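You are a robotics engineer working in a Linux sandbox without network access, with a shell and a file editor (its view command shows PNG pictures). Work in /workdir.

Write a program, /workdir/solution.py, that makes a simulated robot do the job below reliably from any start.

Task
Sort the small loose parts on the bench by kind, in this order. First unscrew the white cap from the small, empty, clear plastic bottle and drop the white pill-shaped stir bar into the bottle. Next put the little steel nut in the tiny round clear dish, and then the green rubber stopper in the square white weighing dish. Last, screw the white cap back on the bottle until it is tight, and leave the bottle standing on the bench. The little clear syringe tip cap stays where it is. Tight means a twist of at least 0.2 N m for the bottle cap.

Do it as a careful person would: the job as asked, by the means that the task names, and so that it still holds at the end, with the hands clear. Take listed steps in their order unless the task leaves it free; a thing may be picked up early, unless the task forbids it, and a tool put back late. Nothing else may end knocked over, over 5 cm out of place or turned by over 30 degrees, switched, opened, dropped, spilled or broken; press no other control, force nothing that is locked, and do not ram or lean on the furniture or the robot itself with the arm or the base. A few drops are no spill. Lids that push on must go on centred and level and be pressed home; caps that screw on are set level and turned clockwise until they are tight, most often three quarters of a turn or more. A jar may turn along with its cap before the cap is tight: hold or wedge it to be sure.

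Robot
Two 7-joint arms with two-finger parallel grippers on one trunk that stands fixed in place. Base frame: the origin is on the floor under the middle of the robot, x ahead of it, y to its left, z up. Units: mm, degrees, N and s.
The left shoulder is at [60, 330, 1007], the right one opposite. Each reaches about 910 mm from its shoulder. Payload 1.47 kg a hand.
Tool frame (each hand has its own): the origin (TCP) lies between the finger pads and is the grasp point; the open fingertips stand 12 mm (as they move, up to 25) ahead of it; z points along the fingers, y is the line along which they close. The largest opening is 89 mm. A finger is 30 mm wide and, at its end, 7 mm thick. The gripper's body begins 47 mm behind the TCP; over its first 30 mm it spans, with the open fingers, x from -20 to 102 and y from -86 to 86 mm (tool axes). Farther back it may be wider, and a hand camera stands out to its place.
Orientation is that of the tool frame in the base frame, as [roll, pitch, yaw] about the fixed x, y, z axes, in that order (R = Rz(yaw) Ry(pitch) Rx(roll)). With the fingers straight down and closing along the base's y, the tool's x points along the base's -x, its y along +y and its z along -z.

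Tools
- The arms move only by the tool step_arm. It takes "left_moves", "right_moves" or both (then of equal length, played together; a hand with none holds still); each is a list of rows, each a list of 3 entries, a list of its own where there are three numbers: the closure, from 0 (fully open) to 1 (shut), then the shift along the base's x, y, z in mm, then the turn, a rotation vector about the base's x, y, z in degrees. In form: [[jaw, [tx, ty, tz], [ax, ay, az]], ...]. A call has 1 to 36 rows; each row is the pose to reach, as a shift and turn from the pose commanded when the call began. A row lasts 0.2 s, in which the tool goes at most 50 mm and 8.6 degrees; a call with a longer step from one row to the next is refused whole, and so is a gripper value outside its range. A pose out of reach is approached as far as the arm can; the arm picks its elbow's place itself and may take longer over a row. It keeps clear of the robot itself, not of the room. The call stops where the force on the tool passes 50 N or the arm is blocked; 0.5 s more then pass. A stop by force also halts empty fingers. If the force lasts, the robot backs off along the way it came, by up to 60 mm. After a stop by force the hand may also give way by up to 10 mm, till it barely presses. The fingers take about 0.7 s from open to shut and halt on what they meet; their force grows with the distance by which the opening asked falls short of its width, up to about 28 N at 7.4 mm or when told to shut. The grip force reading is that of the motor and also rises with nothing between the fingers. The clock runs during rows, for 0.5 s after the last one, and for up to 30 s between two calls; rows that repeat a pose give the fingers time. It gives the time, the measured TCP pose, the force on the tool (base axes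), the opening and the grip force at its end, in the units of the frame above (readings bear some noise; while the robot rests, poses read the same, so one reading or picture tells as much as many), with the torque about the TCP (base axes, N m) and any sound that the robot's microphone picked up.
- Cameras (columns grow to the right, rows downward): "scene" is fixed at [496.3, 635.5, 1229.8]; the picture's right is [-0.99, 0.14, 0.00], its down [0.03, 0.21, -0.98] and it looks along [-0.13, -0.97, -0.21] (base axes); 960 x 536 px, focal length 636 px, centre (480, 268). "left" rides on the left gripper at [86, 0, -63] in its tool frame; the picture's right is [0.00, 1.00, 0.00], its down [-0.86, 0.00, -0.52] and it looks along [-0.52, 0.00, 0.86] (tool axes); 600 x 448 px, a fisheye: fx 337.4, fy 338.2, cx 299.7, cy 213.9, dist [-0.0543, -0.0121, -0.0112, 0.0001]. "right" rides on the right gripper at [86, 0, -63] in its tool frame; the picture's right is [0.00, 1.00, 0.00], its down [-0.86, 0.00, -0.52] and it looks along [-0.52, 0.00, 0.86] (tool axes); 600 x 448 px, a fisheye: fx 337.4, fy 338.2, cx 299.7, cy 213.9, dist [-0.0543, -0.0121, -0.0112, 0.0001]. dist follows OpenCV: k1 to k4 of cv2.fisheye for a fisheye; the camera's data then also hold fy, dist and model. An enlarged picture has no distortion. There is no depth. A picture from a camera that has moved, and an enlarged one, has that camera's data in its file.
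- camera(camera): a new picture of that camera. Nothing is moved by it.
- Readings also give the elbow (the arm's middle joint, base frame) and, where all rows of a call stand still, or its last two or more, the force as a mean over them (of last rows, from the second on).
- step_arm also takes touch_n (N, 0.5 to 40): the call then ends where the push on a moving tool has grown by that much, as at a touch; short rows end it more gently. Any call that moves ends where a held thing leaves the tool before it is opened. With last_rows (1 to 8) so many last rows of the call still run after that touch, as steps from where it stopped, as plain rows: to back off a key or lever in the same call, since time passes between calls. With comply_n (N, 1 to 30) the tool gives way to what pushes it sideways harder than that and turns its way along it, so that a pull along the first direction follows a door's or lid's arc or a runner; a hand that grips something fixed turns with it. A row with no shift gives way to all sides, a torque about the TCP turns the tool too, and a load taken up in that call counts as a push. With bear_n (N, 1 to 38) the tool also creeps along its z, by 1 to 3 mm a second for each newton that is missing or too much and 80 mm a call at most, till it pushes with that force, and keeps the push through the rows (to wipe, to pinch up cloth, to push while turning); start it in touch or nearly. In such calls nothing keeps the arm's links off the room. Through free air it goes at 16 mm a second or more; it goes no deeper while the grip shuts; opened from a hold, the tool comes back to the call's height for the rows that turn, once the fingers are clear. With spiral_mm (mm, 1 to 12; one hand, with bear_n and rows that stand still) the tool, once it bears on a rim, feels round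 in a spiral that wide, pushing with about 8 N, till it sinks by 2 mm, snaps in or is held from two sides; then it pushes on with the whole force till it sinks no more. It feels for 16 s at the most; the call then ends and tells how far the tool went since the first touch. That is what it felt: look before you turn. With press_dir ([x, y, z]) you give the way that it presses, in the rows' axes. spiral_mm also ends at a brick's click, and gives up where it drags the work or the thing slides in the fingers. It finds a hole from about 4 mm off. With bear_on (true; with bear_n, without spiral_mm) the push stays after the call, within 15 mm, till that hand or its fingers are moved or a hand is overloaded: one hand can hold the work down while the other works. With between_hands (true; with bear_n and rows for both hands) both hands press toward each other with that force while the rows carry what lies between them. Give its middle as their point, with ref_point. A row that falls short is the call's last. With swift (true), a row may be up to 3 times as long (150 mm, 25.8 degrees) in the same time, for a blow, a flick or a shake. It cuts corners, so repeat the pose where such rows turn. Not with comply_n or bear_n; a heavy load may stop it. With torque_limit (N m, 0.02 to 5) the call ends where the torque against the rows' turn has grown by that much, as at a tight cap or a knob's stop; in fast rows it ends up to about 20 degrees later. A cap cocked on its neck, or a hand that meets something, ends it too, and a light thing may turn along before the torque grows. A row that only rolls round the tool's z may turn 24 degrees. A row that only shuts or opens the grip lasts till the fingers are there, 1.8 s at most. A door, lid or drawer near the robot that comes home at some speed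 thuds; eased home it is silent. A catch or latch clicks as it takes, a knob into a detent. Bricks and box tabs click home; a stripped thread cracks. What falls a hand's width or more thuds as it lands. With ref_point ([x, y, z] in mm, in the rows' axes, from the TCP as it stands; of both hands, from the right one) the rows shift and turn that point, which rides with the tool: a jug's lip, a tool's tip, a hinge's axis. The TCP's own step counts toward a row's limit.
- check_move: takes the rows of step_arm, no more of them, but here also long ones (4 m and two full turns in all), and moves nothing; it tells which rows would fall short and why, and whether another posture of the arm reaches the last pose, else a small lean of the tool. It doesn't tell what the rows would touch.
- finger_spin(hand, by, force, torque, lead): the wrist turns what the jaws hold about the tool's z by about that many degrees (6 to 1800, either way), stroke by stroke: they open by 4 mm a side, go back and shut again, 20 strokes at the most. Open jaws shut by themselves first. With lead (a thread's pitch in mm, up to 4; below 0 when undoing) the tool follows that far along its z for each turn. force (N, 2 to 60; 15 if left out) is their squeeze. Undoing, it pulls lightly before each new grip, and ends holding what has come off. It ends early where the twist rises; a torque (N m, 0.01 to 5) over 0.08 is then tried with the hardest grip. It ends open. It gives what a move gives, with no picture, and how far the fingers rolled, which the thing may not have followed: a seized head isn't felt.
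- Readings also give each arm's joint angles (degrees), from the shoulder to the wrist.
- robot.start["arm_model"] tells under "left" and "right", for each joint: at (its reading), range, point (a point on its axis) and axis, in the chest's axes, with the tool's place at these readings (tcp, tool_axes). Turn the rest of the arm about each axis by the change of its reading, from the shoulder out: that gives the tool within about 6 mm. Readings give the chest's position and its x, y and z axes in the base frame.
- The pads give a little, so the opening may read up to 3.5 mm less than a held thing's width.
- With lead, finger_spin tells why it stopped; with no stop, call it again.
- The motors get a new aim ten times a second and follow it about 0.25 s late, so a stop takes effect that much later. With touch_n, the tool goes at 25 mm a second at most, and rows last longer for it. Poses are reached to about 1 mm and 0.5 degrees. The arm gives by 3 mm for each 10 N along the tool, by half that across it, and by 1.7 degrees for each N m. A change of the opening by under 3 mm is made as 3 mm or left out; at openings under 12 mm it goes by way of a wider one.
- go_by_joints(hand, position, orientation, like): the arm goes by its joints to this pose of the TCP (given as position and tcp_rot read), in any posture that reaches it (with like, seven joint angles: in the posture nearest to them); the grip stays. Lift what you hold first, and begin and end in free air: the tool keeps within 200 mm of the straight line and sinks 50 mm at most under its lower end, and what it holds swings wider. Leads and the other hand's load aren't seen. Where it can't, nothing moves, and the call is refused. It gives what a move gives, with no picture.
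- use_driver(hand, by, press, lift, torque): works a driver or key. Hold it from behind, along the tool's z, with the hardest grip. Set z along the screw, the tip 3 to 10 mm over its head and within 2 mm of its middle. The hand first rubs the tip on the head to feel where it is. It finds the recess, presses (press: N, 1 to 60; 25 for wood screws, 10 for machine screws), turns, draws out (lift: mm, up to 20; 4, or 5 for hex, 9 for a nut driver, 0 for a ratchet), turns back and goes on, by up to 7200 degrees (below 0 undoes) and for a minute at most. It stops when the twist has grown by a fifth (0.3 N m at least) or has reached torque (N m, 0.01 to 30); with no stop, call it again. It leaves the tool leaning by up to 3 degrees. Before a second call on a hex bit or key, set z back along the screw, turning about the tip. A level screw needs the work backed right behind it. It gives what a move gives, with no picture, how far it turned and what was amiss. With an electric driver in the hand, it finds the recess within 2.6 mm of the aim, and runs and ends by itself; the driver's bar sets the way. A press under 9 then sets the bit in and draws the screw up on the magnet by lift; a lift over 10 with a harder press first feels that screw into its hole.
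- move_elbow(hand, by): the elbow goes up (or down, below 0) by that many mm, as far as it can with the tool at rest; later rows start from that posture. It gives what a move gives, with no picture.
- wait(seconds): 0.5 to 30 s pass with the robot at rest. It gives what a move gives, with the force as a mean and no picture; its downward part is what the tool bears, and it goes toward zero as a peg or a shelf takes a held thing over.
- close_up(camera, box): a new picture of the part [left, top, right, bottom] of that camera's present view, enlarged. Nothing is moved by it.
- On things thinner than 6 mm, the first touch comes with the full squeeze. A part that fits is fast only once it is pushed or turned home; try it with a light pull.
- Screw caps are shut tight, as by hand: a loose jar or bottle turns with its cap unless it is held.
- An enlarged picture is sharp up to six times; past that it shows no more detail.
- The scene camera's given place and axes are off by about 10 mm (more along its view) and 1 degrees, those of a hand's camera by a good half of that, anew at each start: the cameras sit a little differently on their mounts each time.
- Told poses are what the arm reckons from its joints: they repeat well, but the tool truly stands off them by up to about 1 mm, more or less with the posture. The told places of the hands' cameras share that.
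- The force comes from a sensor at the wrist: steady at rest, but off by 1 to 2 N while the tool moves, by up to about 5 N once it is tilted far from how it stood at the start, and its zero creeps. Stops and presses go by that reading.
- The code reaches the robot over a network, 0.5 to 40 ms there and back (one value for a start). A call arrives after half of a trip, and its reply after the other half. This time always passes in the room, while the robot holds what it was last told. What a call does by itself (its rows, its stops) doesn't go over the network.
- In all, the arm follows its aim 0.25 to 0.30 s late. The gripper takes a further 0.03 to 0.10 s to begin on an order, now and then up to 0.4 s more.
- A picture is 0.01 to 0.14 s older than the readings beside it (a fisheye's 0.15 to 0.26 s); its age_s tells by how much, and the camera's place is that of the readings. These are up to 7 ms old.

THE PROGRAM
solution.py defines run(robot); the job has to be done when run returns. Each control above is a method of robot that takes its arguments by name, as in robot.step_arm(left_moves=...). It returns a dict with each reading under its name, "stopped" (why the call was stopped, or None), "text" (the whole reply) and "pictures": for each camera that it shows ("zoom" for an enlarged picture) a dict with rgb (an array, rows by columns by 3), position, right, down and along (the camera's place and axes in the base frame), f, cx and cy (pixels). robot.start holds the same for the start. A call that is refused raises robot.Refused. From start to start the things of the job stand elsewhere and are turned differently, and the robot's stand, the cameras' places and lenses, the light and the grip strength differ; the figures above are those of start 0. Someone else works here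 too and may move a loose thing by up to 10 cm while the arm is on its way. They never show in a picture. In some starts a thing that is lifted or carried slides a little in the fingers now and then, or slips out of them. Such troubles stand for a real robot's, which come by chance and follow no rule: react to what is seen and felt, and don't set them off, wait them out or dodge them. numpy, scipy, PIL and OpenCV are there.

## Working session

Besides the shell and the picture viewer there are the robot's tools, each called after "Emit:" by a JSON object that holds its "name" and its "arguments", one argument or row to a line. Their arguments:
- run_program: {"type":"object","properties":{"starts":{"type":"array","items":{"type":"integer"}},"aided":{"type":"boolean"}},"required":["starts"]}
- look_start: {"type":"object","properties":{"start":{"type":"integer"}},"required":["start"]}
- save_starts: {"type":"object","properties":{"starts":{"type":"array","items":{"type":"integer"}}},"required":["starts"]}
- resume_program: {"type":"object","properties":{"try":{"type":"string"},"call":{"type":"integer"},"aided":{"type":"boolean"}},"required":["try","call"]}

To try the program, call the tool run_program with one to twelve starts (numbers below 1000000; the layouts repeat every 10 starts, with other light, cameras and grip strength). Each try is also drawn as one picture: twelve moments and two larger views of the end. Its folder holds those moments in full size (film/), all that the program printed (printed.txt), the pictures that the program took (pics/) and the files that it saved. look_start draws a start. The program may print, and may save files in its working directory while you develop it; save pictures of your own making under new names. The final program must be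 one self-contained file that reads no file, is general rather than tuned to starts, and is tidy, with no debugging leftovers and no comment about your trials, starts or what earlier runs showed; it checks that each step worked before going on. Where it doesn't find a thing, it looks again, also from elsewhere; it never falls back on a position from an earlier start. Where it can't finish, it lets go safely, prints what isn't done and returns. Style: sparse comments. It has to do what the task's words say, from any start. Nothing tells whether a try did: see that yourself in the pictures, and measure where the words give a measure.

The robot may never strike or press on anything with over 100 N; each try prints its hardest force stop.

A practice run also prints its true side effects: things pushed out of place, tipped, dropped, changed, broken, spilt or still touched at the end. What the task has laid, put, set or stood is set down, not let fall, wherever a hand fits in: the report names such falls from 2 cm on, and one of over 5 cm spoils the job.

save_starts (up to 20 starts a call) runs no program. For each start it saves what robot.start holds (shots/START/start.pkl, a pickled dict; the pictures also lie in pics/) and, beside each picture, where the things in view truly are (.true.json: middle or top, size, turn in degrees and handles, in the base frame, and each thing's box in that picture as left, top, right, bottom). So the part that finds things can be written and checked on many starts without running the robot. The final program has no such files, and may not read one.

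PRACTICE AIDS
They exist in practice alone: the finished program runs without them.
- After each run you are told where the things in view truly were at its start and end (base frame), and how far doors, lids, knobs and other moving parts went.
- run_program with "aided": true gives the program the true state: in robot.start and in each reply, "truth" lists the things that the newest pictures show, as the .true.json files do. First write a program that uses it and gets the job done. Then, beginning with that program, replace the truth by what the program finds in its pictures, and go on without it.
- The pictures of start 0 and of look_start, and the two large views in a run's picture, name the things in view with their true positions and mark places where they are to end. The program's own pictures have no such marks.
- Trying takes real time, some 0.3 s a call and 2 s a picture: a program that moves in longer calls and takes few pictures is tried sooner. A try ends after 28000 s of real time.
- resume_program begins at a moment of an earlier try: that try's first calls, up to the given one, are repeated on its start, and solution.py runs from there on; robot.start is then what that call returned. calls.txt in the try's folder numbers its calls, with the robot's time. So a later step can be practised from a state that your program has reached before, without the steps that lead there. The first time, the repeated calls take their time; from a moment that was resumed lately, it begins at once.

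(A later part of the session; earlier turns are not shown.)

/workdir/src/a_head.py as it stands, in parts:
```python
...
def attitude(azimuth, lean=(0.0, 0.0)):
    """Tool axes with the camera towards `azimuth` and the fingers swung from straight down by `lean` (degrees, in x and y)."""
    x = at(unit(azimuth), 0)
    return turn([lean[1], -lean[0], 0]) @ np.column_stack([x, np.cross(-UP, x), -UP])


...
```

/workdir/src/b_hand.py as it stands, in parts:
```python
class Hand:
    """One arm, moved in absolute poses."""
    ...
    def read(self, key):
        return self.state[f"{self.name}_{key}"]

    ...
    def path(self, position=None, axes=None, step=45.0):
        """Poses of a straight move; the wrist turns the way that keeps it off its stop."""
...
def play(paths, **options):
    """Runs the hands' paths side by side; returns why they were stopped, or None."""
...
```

View /workdir/v/a.png

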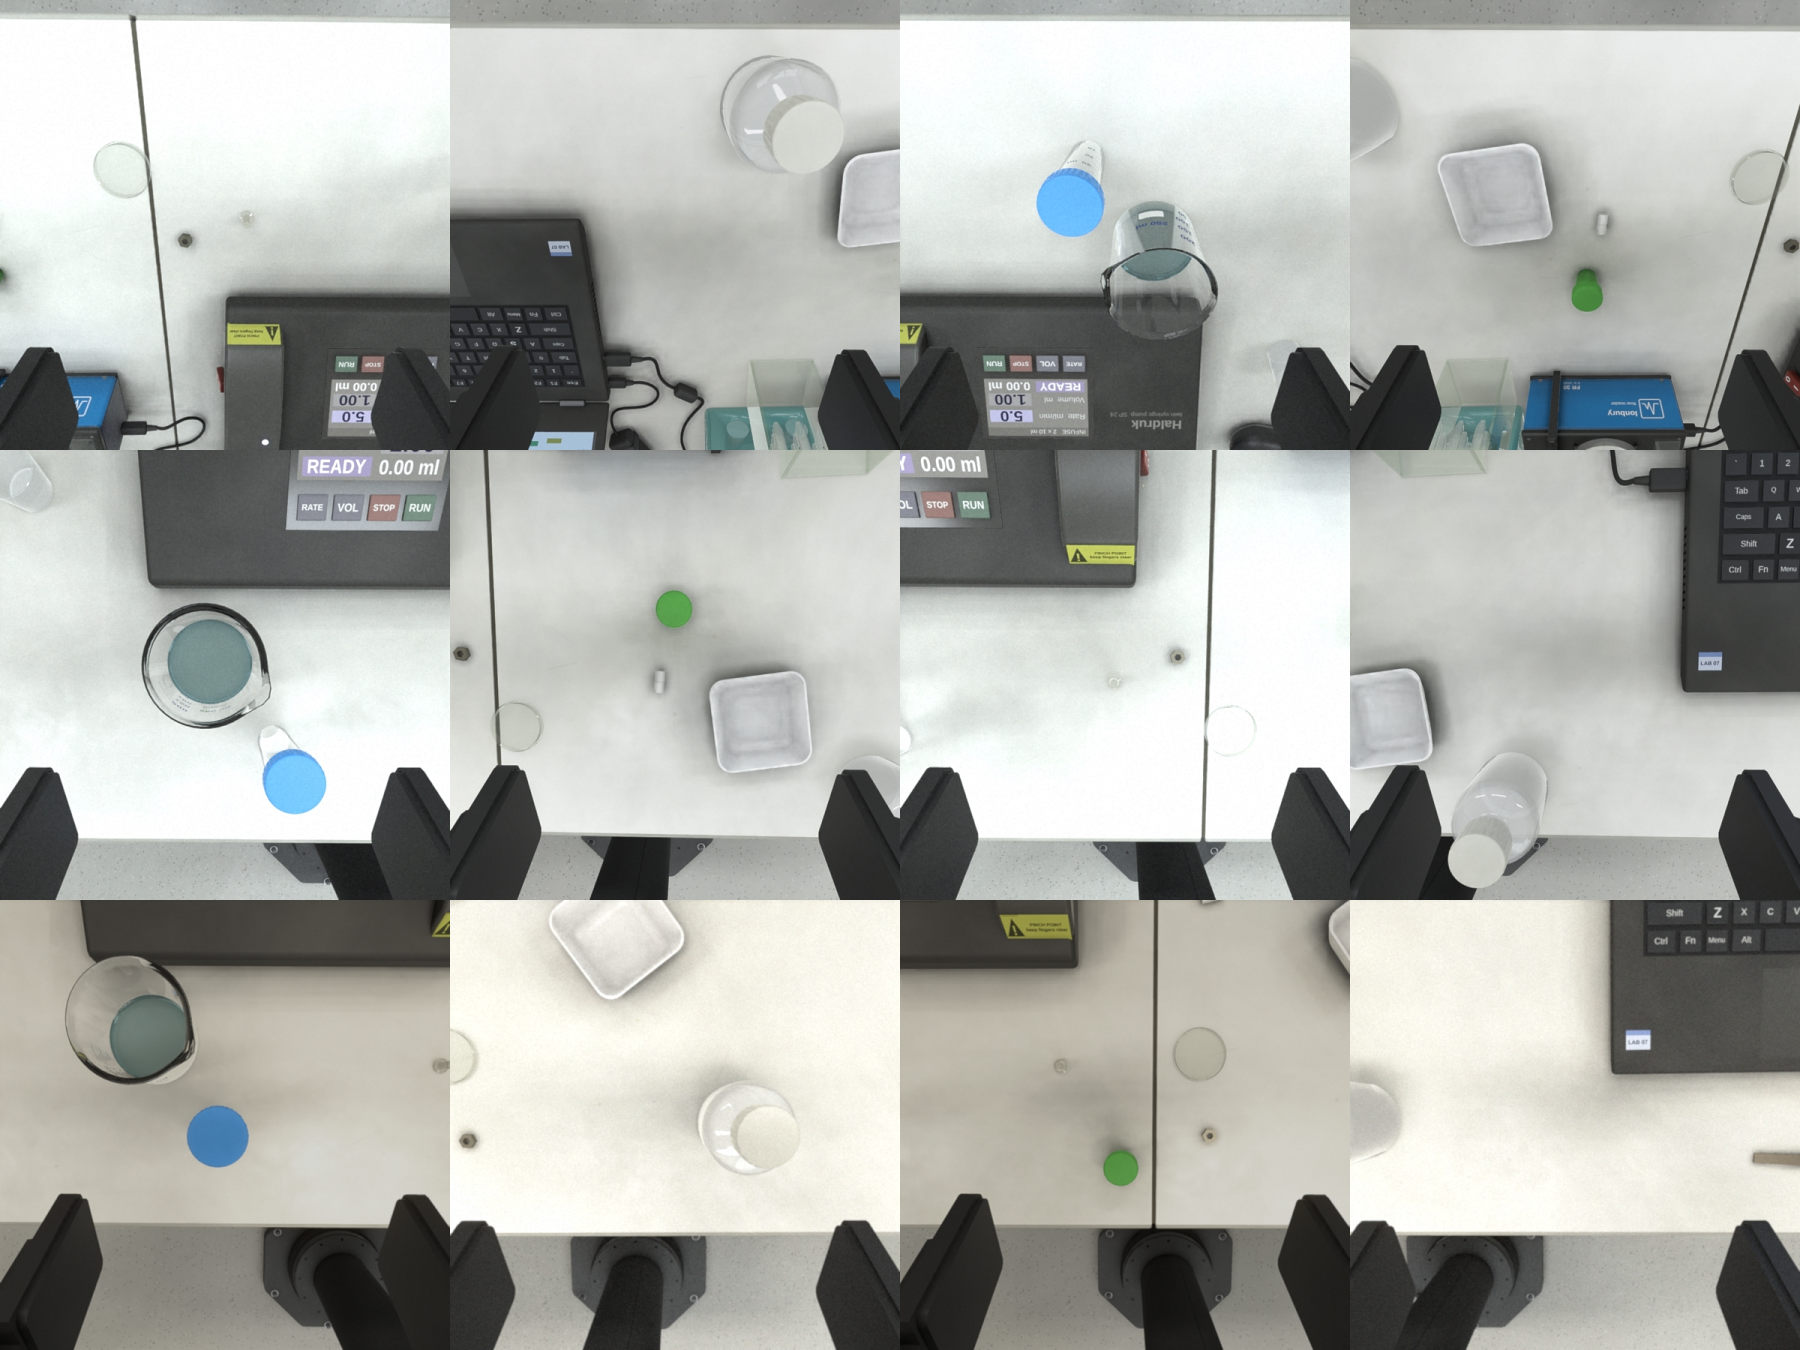

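View /workdir/v/b.png

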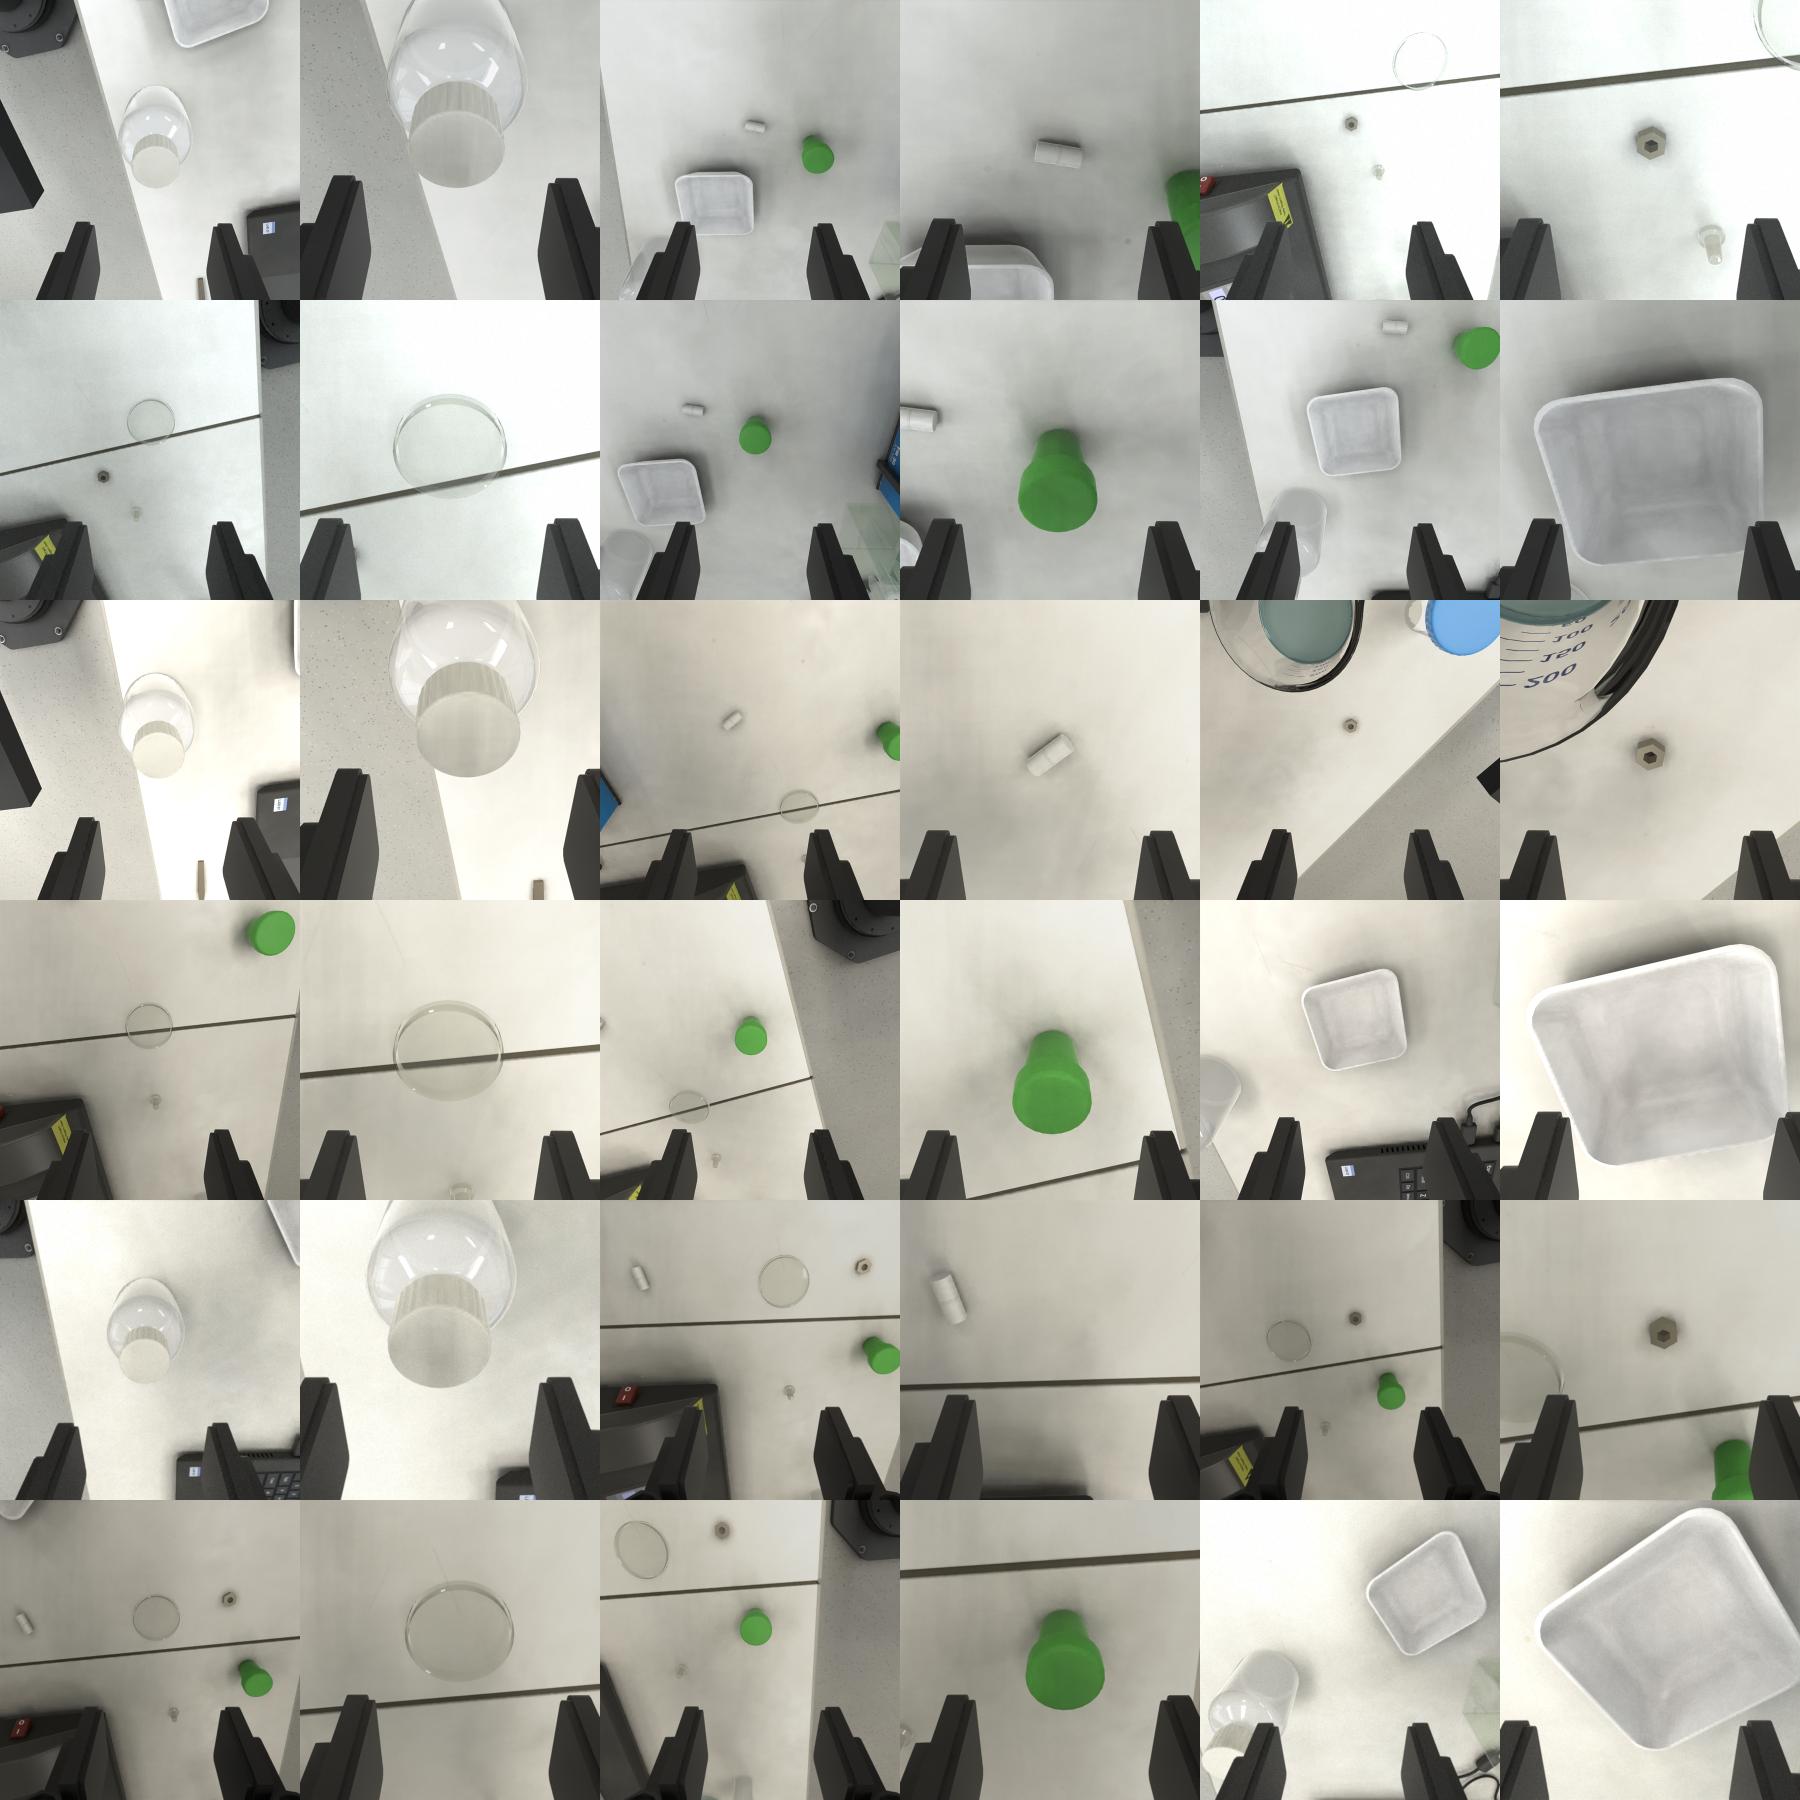

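```bash
cd /workdir; python3 - <<'EOF'
import pickle,numpy as np
for s in (10,13,24,59):
    L=pickle.load(open(f'runs/009_start{s}/log.pkl','rb'))
    last={}
    for e in L:
        T=e['truth']; T=T.values() if isinstance(T,dict) else T
        for t in T:
            c=np.array(t['centre'])
            if t['name'] in last and np.linalg.norm(c-last[t['name']])>2: print(s,e['n'],e['kind'],e['name'],e['p'],t['name'],last[t['name']],c)
            last[t['name']]=c
L=pickle.load(open(f'runs/009_start24/log.pkl','rb'))
for e in L[10:15]: print(e['n'],e['kind'],e['name'],e['h'],e['p'])
T=L[-1]['truth']; print([t for t in (T.values() if isinstance(T,dict) else T)][:3])
EOF
cat runs/009_start24/solution.py | tail -32
```

```text
10 d02 obl  [ 500.1  339.  1119.9] microtube lid [ 732. -238. 1009.] [ 713. -218. 1009.]
10 d02 obl  [ 500.1  339.  1119.9] microtube [ 713. -218.  989.] [ 712. -198.  989.]
10 d06 top  [ 520.3  119.6 1110. ] microtube lid [ 713. -218. 1009.] [ 732. -238. 1009.]
10 d06 top  [ 520.3  119.6 1110. ] microtube [ 712. -198.  989.] [ 713. -218.  989.]
10 d08 fing  [ 449.9  330.5 1110. ] microtube lid [ 732. -238. 1009.] [ 715. -238. 1009.]
10 d10 high bottle cap [ 448.4 -270.4 1109.7] microtube lid [ 715. -238. 1009.] [ 712. -198. 1009.]
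10 d11 low bottle cap [ 448.9 -271.6 1065. ] microtube [ 713. -218.  989.] [ 715. -238.  989.]
10 d12 high magnetic stir bar [ 540.5  -90.2 1080. ] microtube lid [ 712. -198. 1009.] [ 729. -197. 1009.]
10 d12 high magnetic stir bar [ 540.5  -90.2 1080. ] microtube [ 715. -238.  989.] [ 712. -198.  989.]
10 d13 low magnetic stir bar [540.  -90.  985.1] microtube lid [ 729. -197. 1009.] [ 713. -218. 1009.]
10 d13 low magnetic stir bar [540.  -90.  985.1] microtube [ 712. -198.  989.] [ 729. -197.  989.]
10 d13 low magnetic stir bar [540.  -90.  985.1] tube fitting [757. -76. 999.] [757. -93. 999.]
10 d14 high steel nut [ 560.3   75.6 1079. ] microtube lid [ 713. -218. 1009.] [ 715. -238. 1009.]
10 d14 high steel nut [ 560.3   75.6 1079. ] microtube [ 729. -197.  989.] [ 712. -198.  989.]
10 d14 high steel nut [ 560.3   75.6 1079. ] tube fitting [757. -93. 999.] [757. -76. 999.]
10 d16 high small clear dish [ 500.    32.  1081.3] tube fitting [757. -76. 999.] [757. -93. 999.]
10 d18 high rubber stopper [ 597.4 -101.9 1079.7] microtube lid [ 715. -238. 1009.] [ 713. -218. 1009.]
10 d18 high rubber stopper [ 597.4 -101.9 1079.7] microtube [ 712. -198.  989.] [ 713. -218.  989.]
10 d18 high rubber stopper [ 597.4 -101.9 1079.7] tube fitting [757. -93. 999.] [757. -76. 999.]
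10 d20 high weighing dish [ 510.6 -170.  1080.6] microtube lid [ 713. -218. 1009.] [ 729. -197. 1009.]
10 d21 low weighing dish [ 510.8 -170.6  984.9] microtube lid [ 729. -197. 1009.] [ 715. -238. 1009.]
10 d21 low weighing dish [ 510.8 -170.6  984.9] microtube [ 713. -218.  989.] [ 715. -238.  989.]
13 d04 top  [ 520.6  349.8 1109.8] microtube [ 762. -198.  989.] [ 779. -197.  989.]
13 d06 top  [ 519.7  119.9 1109.8] microtube [ 779. -197.  989.] [ 762. -198.  989.]
13 d16 high small clear dish [ 606.4  -58.7 1080.3] microtube [ 762. -198.  989.] [ 779. -197.  989.]
13 d17 low small clear dish [ 633.7  -44.8 1026. ] microtube [ 779. -197.  989.] [ 762. -198.  989.]
13 d18 high rubber stopper [ 541.8   11.3 1079.8] microtube [ 762. -198.  989.] [ 779. -197.  989.]
13 d21 low weighing dish [ 568.2 -171.9  985.1] tube fitting [807. -93. 999.] [807. -76. 999.]
24 d02 obl  [ 500.3  339.6 1120.3] microtube lid [ 765. -188. 1009.] [ 762. -148. 1009.]
24 d04 top  [ 519.6  350.3 1109.4] microtube lid [ 762. -148. 1009.] [ 764. -168. 1009.]
24 d06 top  [ 519.9  119.2 1110.4] microtube lid [ 764. -168. 1009.] [ 765. -188. 1009.]
24 d11 low bottle cap [ 547.9 -161.8 1064.7] microtube lid [ 765. -188. 1009.] [ 779. -147. 1009.]
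24 d14 high steel nut [ 530.9   53.6 1081.2] microtube lid [ 779. -147. 1009.] [ 762. -148. 1009.]
24 d20 high weighing dish [ 624.2  -98.7 1079.8] microtube lid [ 762. -148. 1009.] [ 780. -167. 1009.]
24 d20 high weighing dish [ 624.2  -98.7 1079.8] microtube [ 765. -188.  989.] [ 779. -147.  989.]
24 d21 low weighing dish [673.1 -77.9 995.3] microtube [ 779. -147.  989.] [ 796. -146.  989.]
59 d01 obl  [ 500.2 -329.9 1120.1] microtube lid [ 715. -188. 1009.] [ 714. -168. 1009.]
59 d04 top  [ 520.1  350.  1110.6] microtube [ 715. -188.  989.] [ 712. -148.  989.]
59 d06 top  [ 520.1  119.4 1109.7] microtube lid [ 714. -168. 1009.] [ 715. -188. 1009.]
59 d06 top  [ 520.1  119.4 1109.7] microtube [ 712. -148.  989.] [ 715. -188.  989.]
59 d07 top  [ 519.8 -329.3 1109.4] microtube lid [ 715. -188. 1009.] [ 714. -168. 1009.]
59 d10 high bottle cap [ 434.1 -251.8 1110.1] microtube lid [ 714. -168. 1009.] [ 715. -188. 1009.]
59 d12 high magnetic stir bar [ 566.6   -9.2 1079.8] microtube lid [ 715. -188. 1009.] [ 714. -168. 1009.]
59 d12 high magnetic stir bar [ 566.6   -9.2 1079.8] microtube [ 715. -188.  989.] [ 729. -147.  989.]
59 d13 low magnetic stir bar [581.4 -18.2 985. ] microtube lid [ 714. -168. 1009.] [ 729. -147. 1009.]
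59 d14 high steel nut [ 479.2  464.6 1080. ] microtube lid [ 729. -147. 1009.] [ 714. -168. 1009.]
59 d18 high rubber stopper [ 444.    26.2 1079.7] microtube lid [ 714. -168. 1009.] [ 715. -188. 1009.]
59 d18 high rubber stopper [ 444.    26.2 1079.7] microtube [ 729. -147.  989.] [ 715. -188.  989.]
59 d19 low rubber stopper [444.7  25.8 986.2] microtube [ 715. -188.  989.] [ 712. -148.  989.]
59 d19 low rubber stopper [444.7  25.8 986.2] tube fitting [757. -43. 999.] [757. -26. 999.]
59 d20 high weighing dish [ 587.2 -199.  1080.3] microtube lid [ 715. -188. 1009.] [ 729. -147. 1009.]
59 d21 low weighing dish [ 586.6 -198.5  984.4] microtube lid [ 729. -147. 1009.] [ 732. -188. 1009.]
59 d21 low weighing dish [ 586.6 -198.5  984.4] microtube [ 712. -148.  989.] [ 730. -167.  989.]
d10 high bottle cap right [ 548.  -161.6 1109.6]
d11 low bottle cap right [ 547.9 -161.8 1064.7]
d12 high magnetic stir bar left [ 623.7   96.9 1079.8]
d13 low magnetic stir bar left [679.3  73.7 985.2]
d14 high steel nut left [ 530.9   53.6 1081.2]
[{'name': 'plastic bottle', 'centre': [548.0, -162.0, 954.0], 'size': [62.0, 62.0, 109.0], 'yaw': -68.0, 'tilt': 0, 'foot_top_z': [900.0, 1009.0]}, {'name': 'magnetic stir bar', 'centre': [722.0, 56.0, 904.0], 'size': [18.0, 8.0, 8.0], 'yaw': -78.0, 'tilt': 0, 'foot_top_z': [900.0, 908.0]}, {'name': 'steel nut', 'centre': [532.0, 54.0, 902.0], 'size': [12.0, 11.0, 5.0], 'yaw': 54.0, 'tilt': 0, 'foot_top_z': [900.0, 905.0]}]
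SH={'left':np.array([60,330.]),'right':np.array([60,-330.])}
def run(robot):
    b=B(robot); t0=time.time(); C=robot.start['pictures']['left']; log=[]
    def snap(h,kind,x0,y0,half,name=''):
        n=f'd{len(log):02d}'; p=b.zoom(h,nbox(C,x0,y0,half),n)
        log.append(dict(n=n,h=h,kind=kind,name=name,p=b.p(h),R=b.R(h),gap=b.st[h+'_finger_gap'],truth=dict(b.truth)))
    def both(pl,Rl,pr,Rr,rvl=None,rvr=None):
        L=b.rows('left',pl,Rl,rv=rvl,step=48); Q=b.rows('right',pr,Rr,rv=rvr,step=48); n=max(len(L),len(Q))
        r=b.up(robot.step_arm(left_moves=L+[L[-1]]*(n-len(L)),right_moves=Q+[Q[-1]]*(n-len(Q))))
        if r['stopped']: print('STOP',r['stopped'])
    both([500,110,1120],frame(180),[500,-330,1120],frame(180))
    for h in SH: snap(h,'obl',0,-0.1,0.62)
    both([500,340,1120],frame(180),[500,-110,1120],frame(180))
    for h in SH: snap(h,'obl',0,-0.1,0.62)
    both([520,350,1110],None,[520,-110,1110],None,[0,0,180],[0,0,-180])
    both([520,350,1110],frame(0,25),[520,-110,1110],frame(0,25))
    for h in SH: snap(h,'top',0,-0.02,0.62)
    both([520,120,1110],frame(0,25),[520,-330,1110],frame(0,25))
    for h in SH: snap(h,'top',0,-0.02,0.62)
    both([450,330,1110],frame(270),[450,-330,1110],frame(90))
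    for h in SH: snap(h,'fing',0,0.25,0.6)
    for name in('bottle cap','magnetic stir bar','steel nut','small clear dish','rubber stopper','weighing dish'):
        if name not in b.truth: continue
        c=np.array(b.truth[name]['centre']); h='left' if c[1]>20 or name=='magnetic stir bar' and c[1]>-50 else 'right'; o='right' if h=='left' else 'left'
        if abs(b.p(o)[1])<300: b.go(o,[450,SH[o][1],1110])
        d=c[:2]-SH[h]; az=np.degrees(np.arctan2(d[1],d[0])); n=np.linalg.norm(d)
        az=az+(290 if h=='left' else 70)
        xy=SH[h]+d*min(1,610/n)
        b.go(h,[*xy,1110 if name=='bottle cap' else 1080],frame(az),jaw=0.45,step=48); snap(h,'high',0,-0.1,0.55,name)
        if name=='bottle cap': b.go(h,[*(SH[h]+d*min(1,630/n)),1065]); snap(h,'low',0,0.1,0.35,name)
        else: b.go(h,[*(SH[h]+d*min(1,670/n)),985]); snap(h,'low',0,0,0.35,name); b.go(h,[*xy,1080],step=48,hold=0)
    pickle.dump(log,open('log.pkl','wb')); print(time.time()-t0)
```

```bash
cd /workdir; python3 - <<'EOF'
import pickle,numpy as np
A=[]
for s in range(60):
    d=pickle.load(open(f'shots/{s}/start.pkl','rb'))
    A.append(np.r_[d['left_position'],d['right_position'],np.abs(d['left_tcp_rot']),np.abs(d['right_tcp_rot']),d['left_joint angles'],d['right_joint angles']])
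A=np.array(A); np.set_printoptions(suppress=True,linewidth=200,precision=0); print(A.min(0));print(A.max(0))
# brightness of hand cams
B=[]
for s in range(60):
    d=pickle.load(open(f'shots/{s}/start.pkl','rb'))
    B.append([ (d['pictures'][c]['rgb'].min(2)>250).mean() for c in ('left','right')])
print([(s,np.round(b,2).tolist()) for s,b in enumerate(B) if max(b)>0.03])
print({k:v for k,v in d['pictures']['left'].items() if k!='rgb'})
EOF
cat base0.py | grep -A8 "def nbox"
```

```text
[ 272.   36. 1200.  234. -278. 1200.  180.    0.  180.  180.    0.  180.   24.  -28.  -31.   34.  -13.  101. -148.   37.  -41.  -32.   69.  -19.  102. -143.]
[ 532.  203. 1320.  371.  -90. 1319.  180.    0.  180.  180.    0.  180.   76.   31.   11.  101.    1.  126. -134.   83.  -12.    4.  102.    1.  128. -134.]
[(0, [0.19, 0.0]), (9, [0.0, 0.16]), (10, [0.19, 0.0]), (11, [0.1, 0.0]), (24, [0.0, 0.06]), (25, [0.0, 0.1]), (27, [0.06, 0.01]), (29, [0.0, 0.12]), (38, [0.0, 0.07]), (39, [0.22, 0.0]), (42, [0.0, 0.16]), (47, [0.04, 0.0]), (48, [0.13, 0.0]), (50, [0.09, 0.0]), (54, [0.04, 0.0]), (56, [0.04, 0.0]), (57, [0.04, 0.0]), (59, [0.0, 0.12])]
{'position': array([ 220.,   94., 1355.]), 'right': array([ 0.,  1., -0.]), 'down': array([1., 0., 1.]), 'along': array([ 1., -0., -1.]), 'f': 337.4, 'cx': 299.7, 'cy': 213.9, 'fy': 338.2, 'dist': array([-0., -0., -0.,  0.]), 'model': 'fisheye', 'age_s': 0.167}
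def nbox(c,x0,y0,half):
    uv=fish(c,[[x0+a*half,y0+b*half] for a in(-1,1) for b in(-1,1)])
    return [max(0,uv[:2,0].max()),max(0,uv[[0,2],1].max()),min(600,uv[2:,0].min()),min(448,uv[[1,3],1].min())]
```

```bash
cd /workdir; cat > src/x_survey.py <<'EOF'
import pickle,time
def run(robot):
    st=dict(robot.start); L=Hand(robot,st,'left'); R=Hand(robot,st,'right'); log=[]; TR={}
    def snap(h,tag,box):
        r=robot.close_up(camera=h.name,box=list(box)); p=r['pictures']['zoom']
        for t in r['truth']: TR[t['name']]=t
        log.append(dict({k:v for k,v in p.items() if k!='rgb'},png=cv2.imencode('.png',p['rgb'][...,::-1])[1],p=h.position,R=h.axes,gap=h.gap,h=h.name,tag=tag,joints=h.read('joint angles')))
    s=play({L:L.path([400,330,1240]),R:R.path([400,-330,1240])})
    s2=play({L:L.path(axes=attitude(-90)),R:R.path(axes=attitude(90))})
    A=attitude(0,(22,0))
    for x,y in((490,350),(560,210),(490,70)):
        a,b=L.path([x,y,1240],A),R.path([x,y-420,1240],A)
        s3=play({L:a+a[-1:]*2,R:b+b[-1:]*2})
        if s or s2 or s3: print(s,s2,s3)
        for h in(L,R): snap(h,'survey',(118,4,482,368))
    pickle.dump(dict(views=log,truth=TR),open('log.pkl','wb'))
EOF
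cat src/a_head.py src/b_hand.py src/x_survey.py > solution.py
```

```text
(no output)
```

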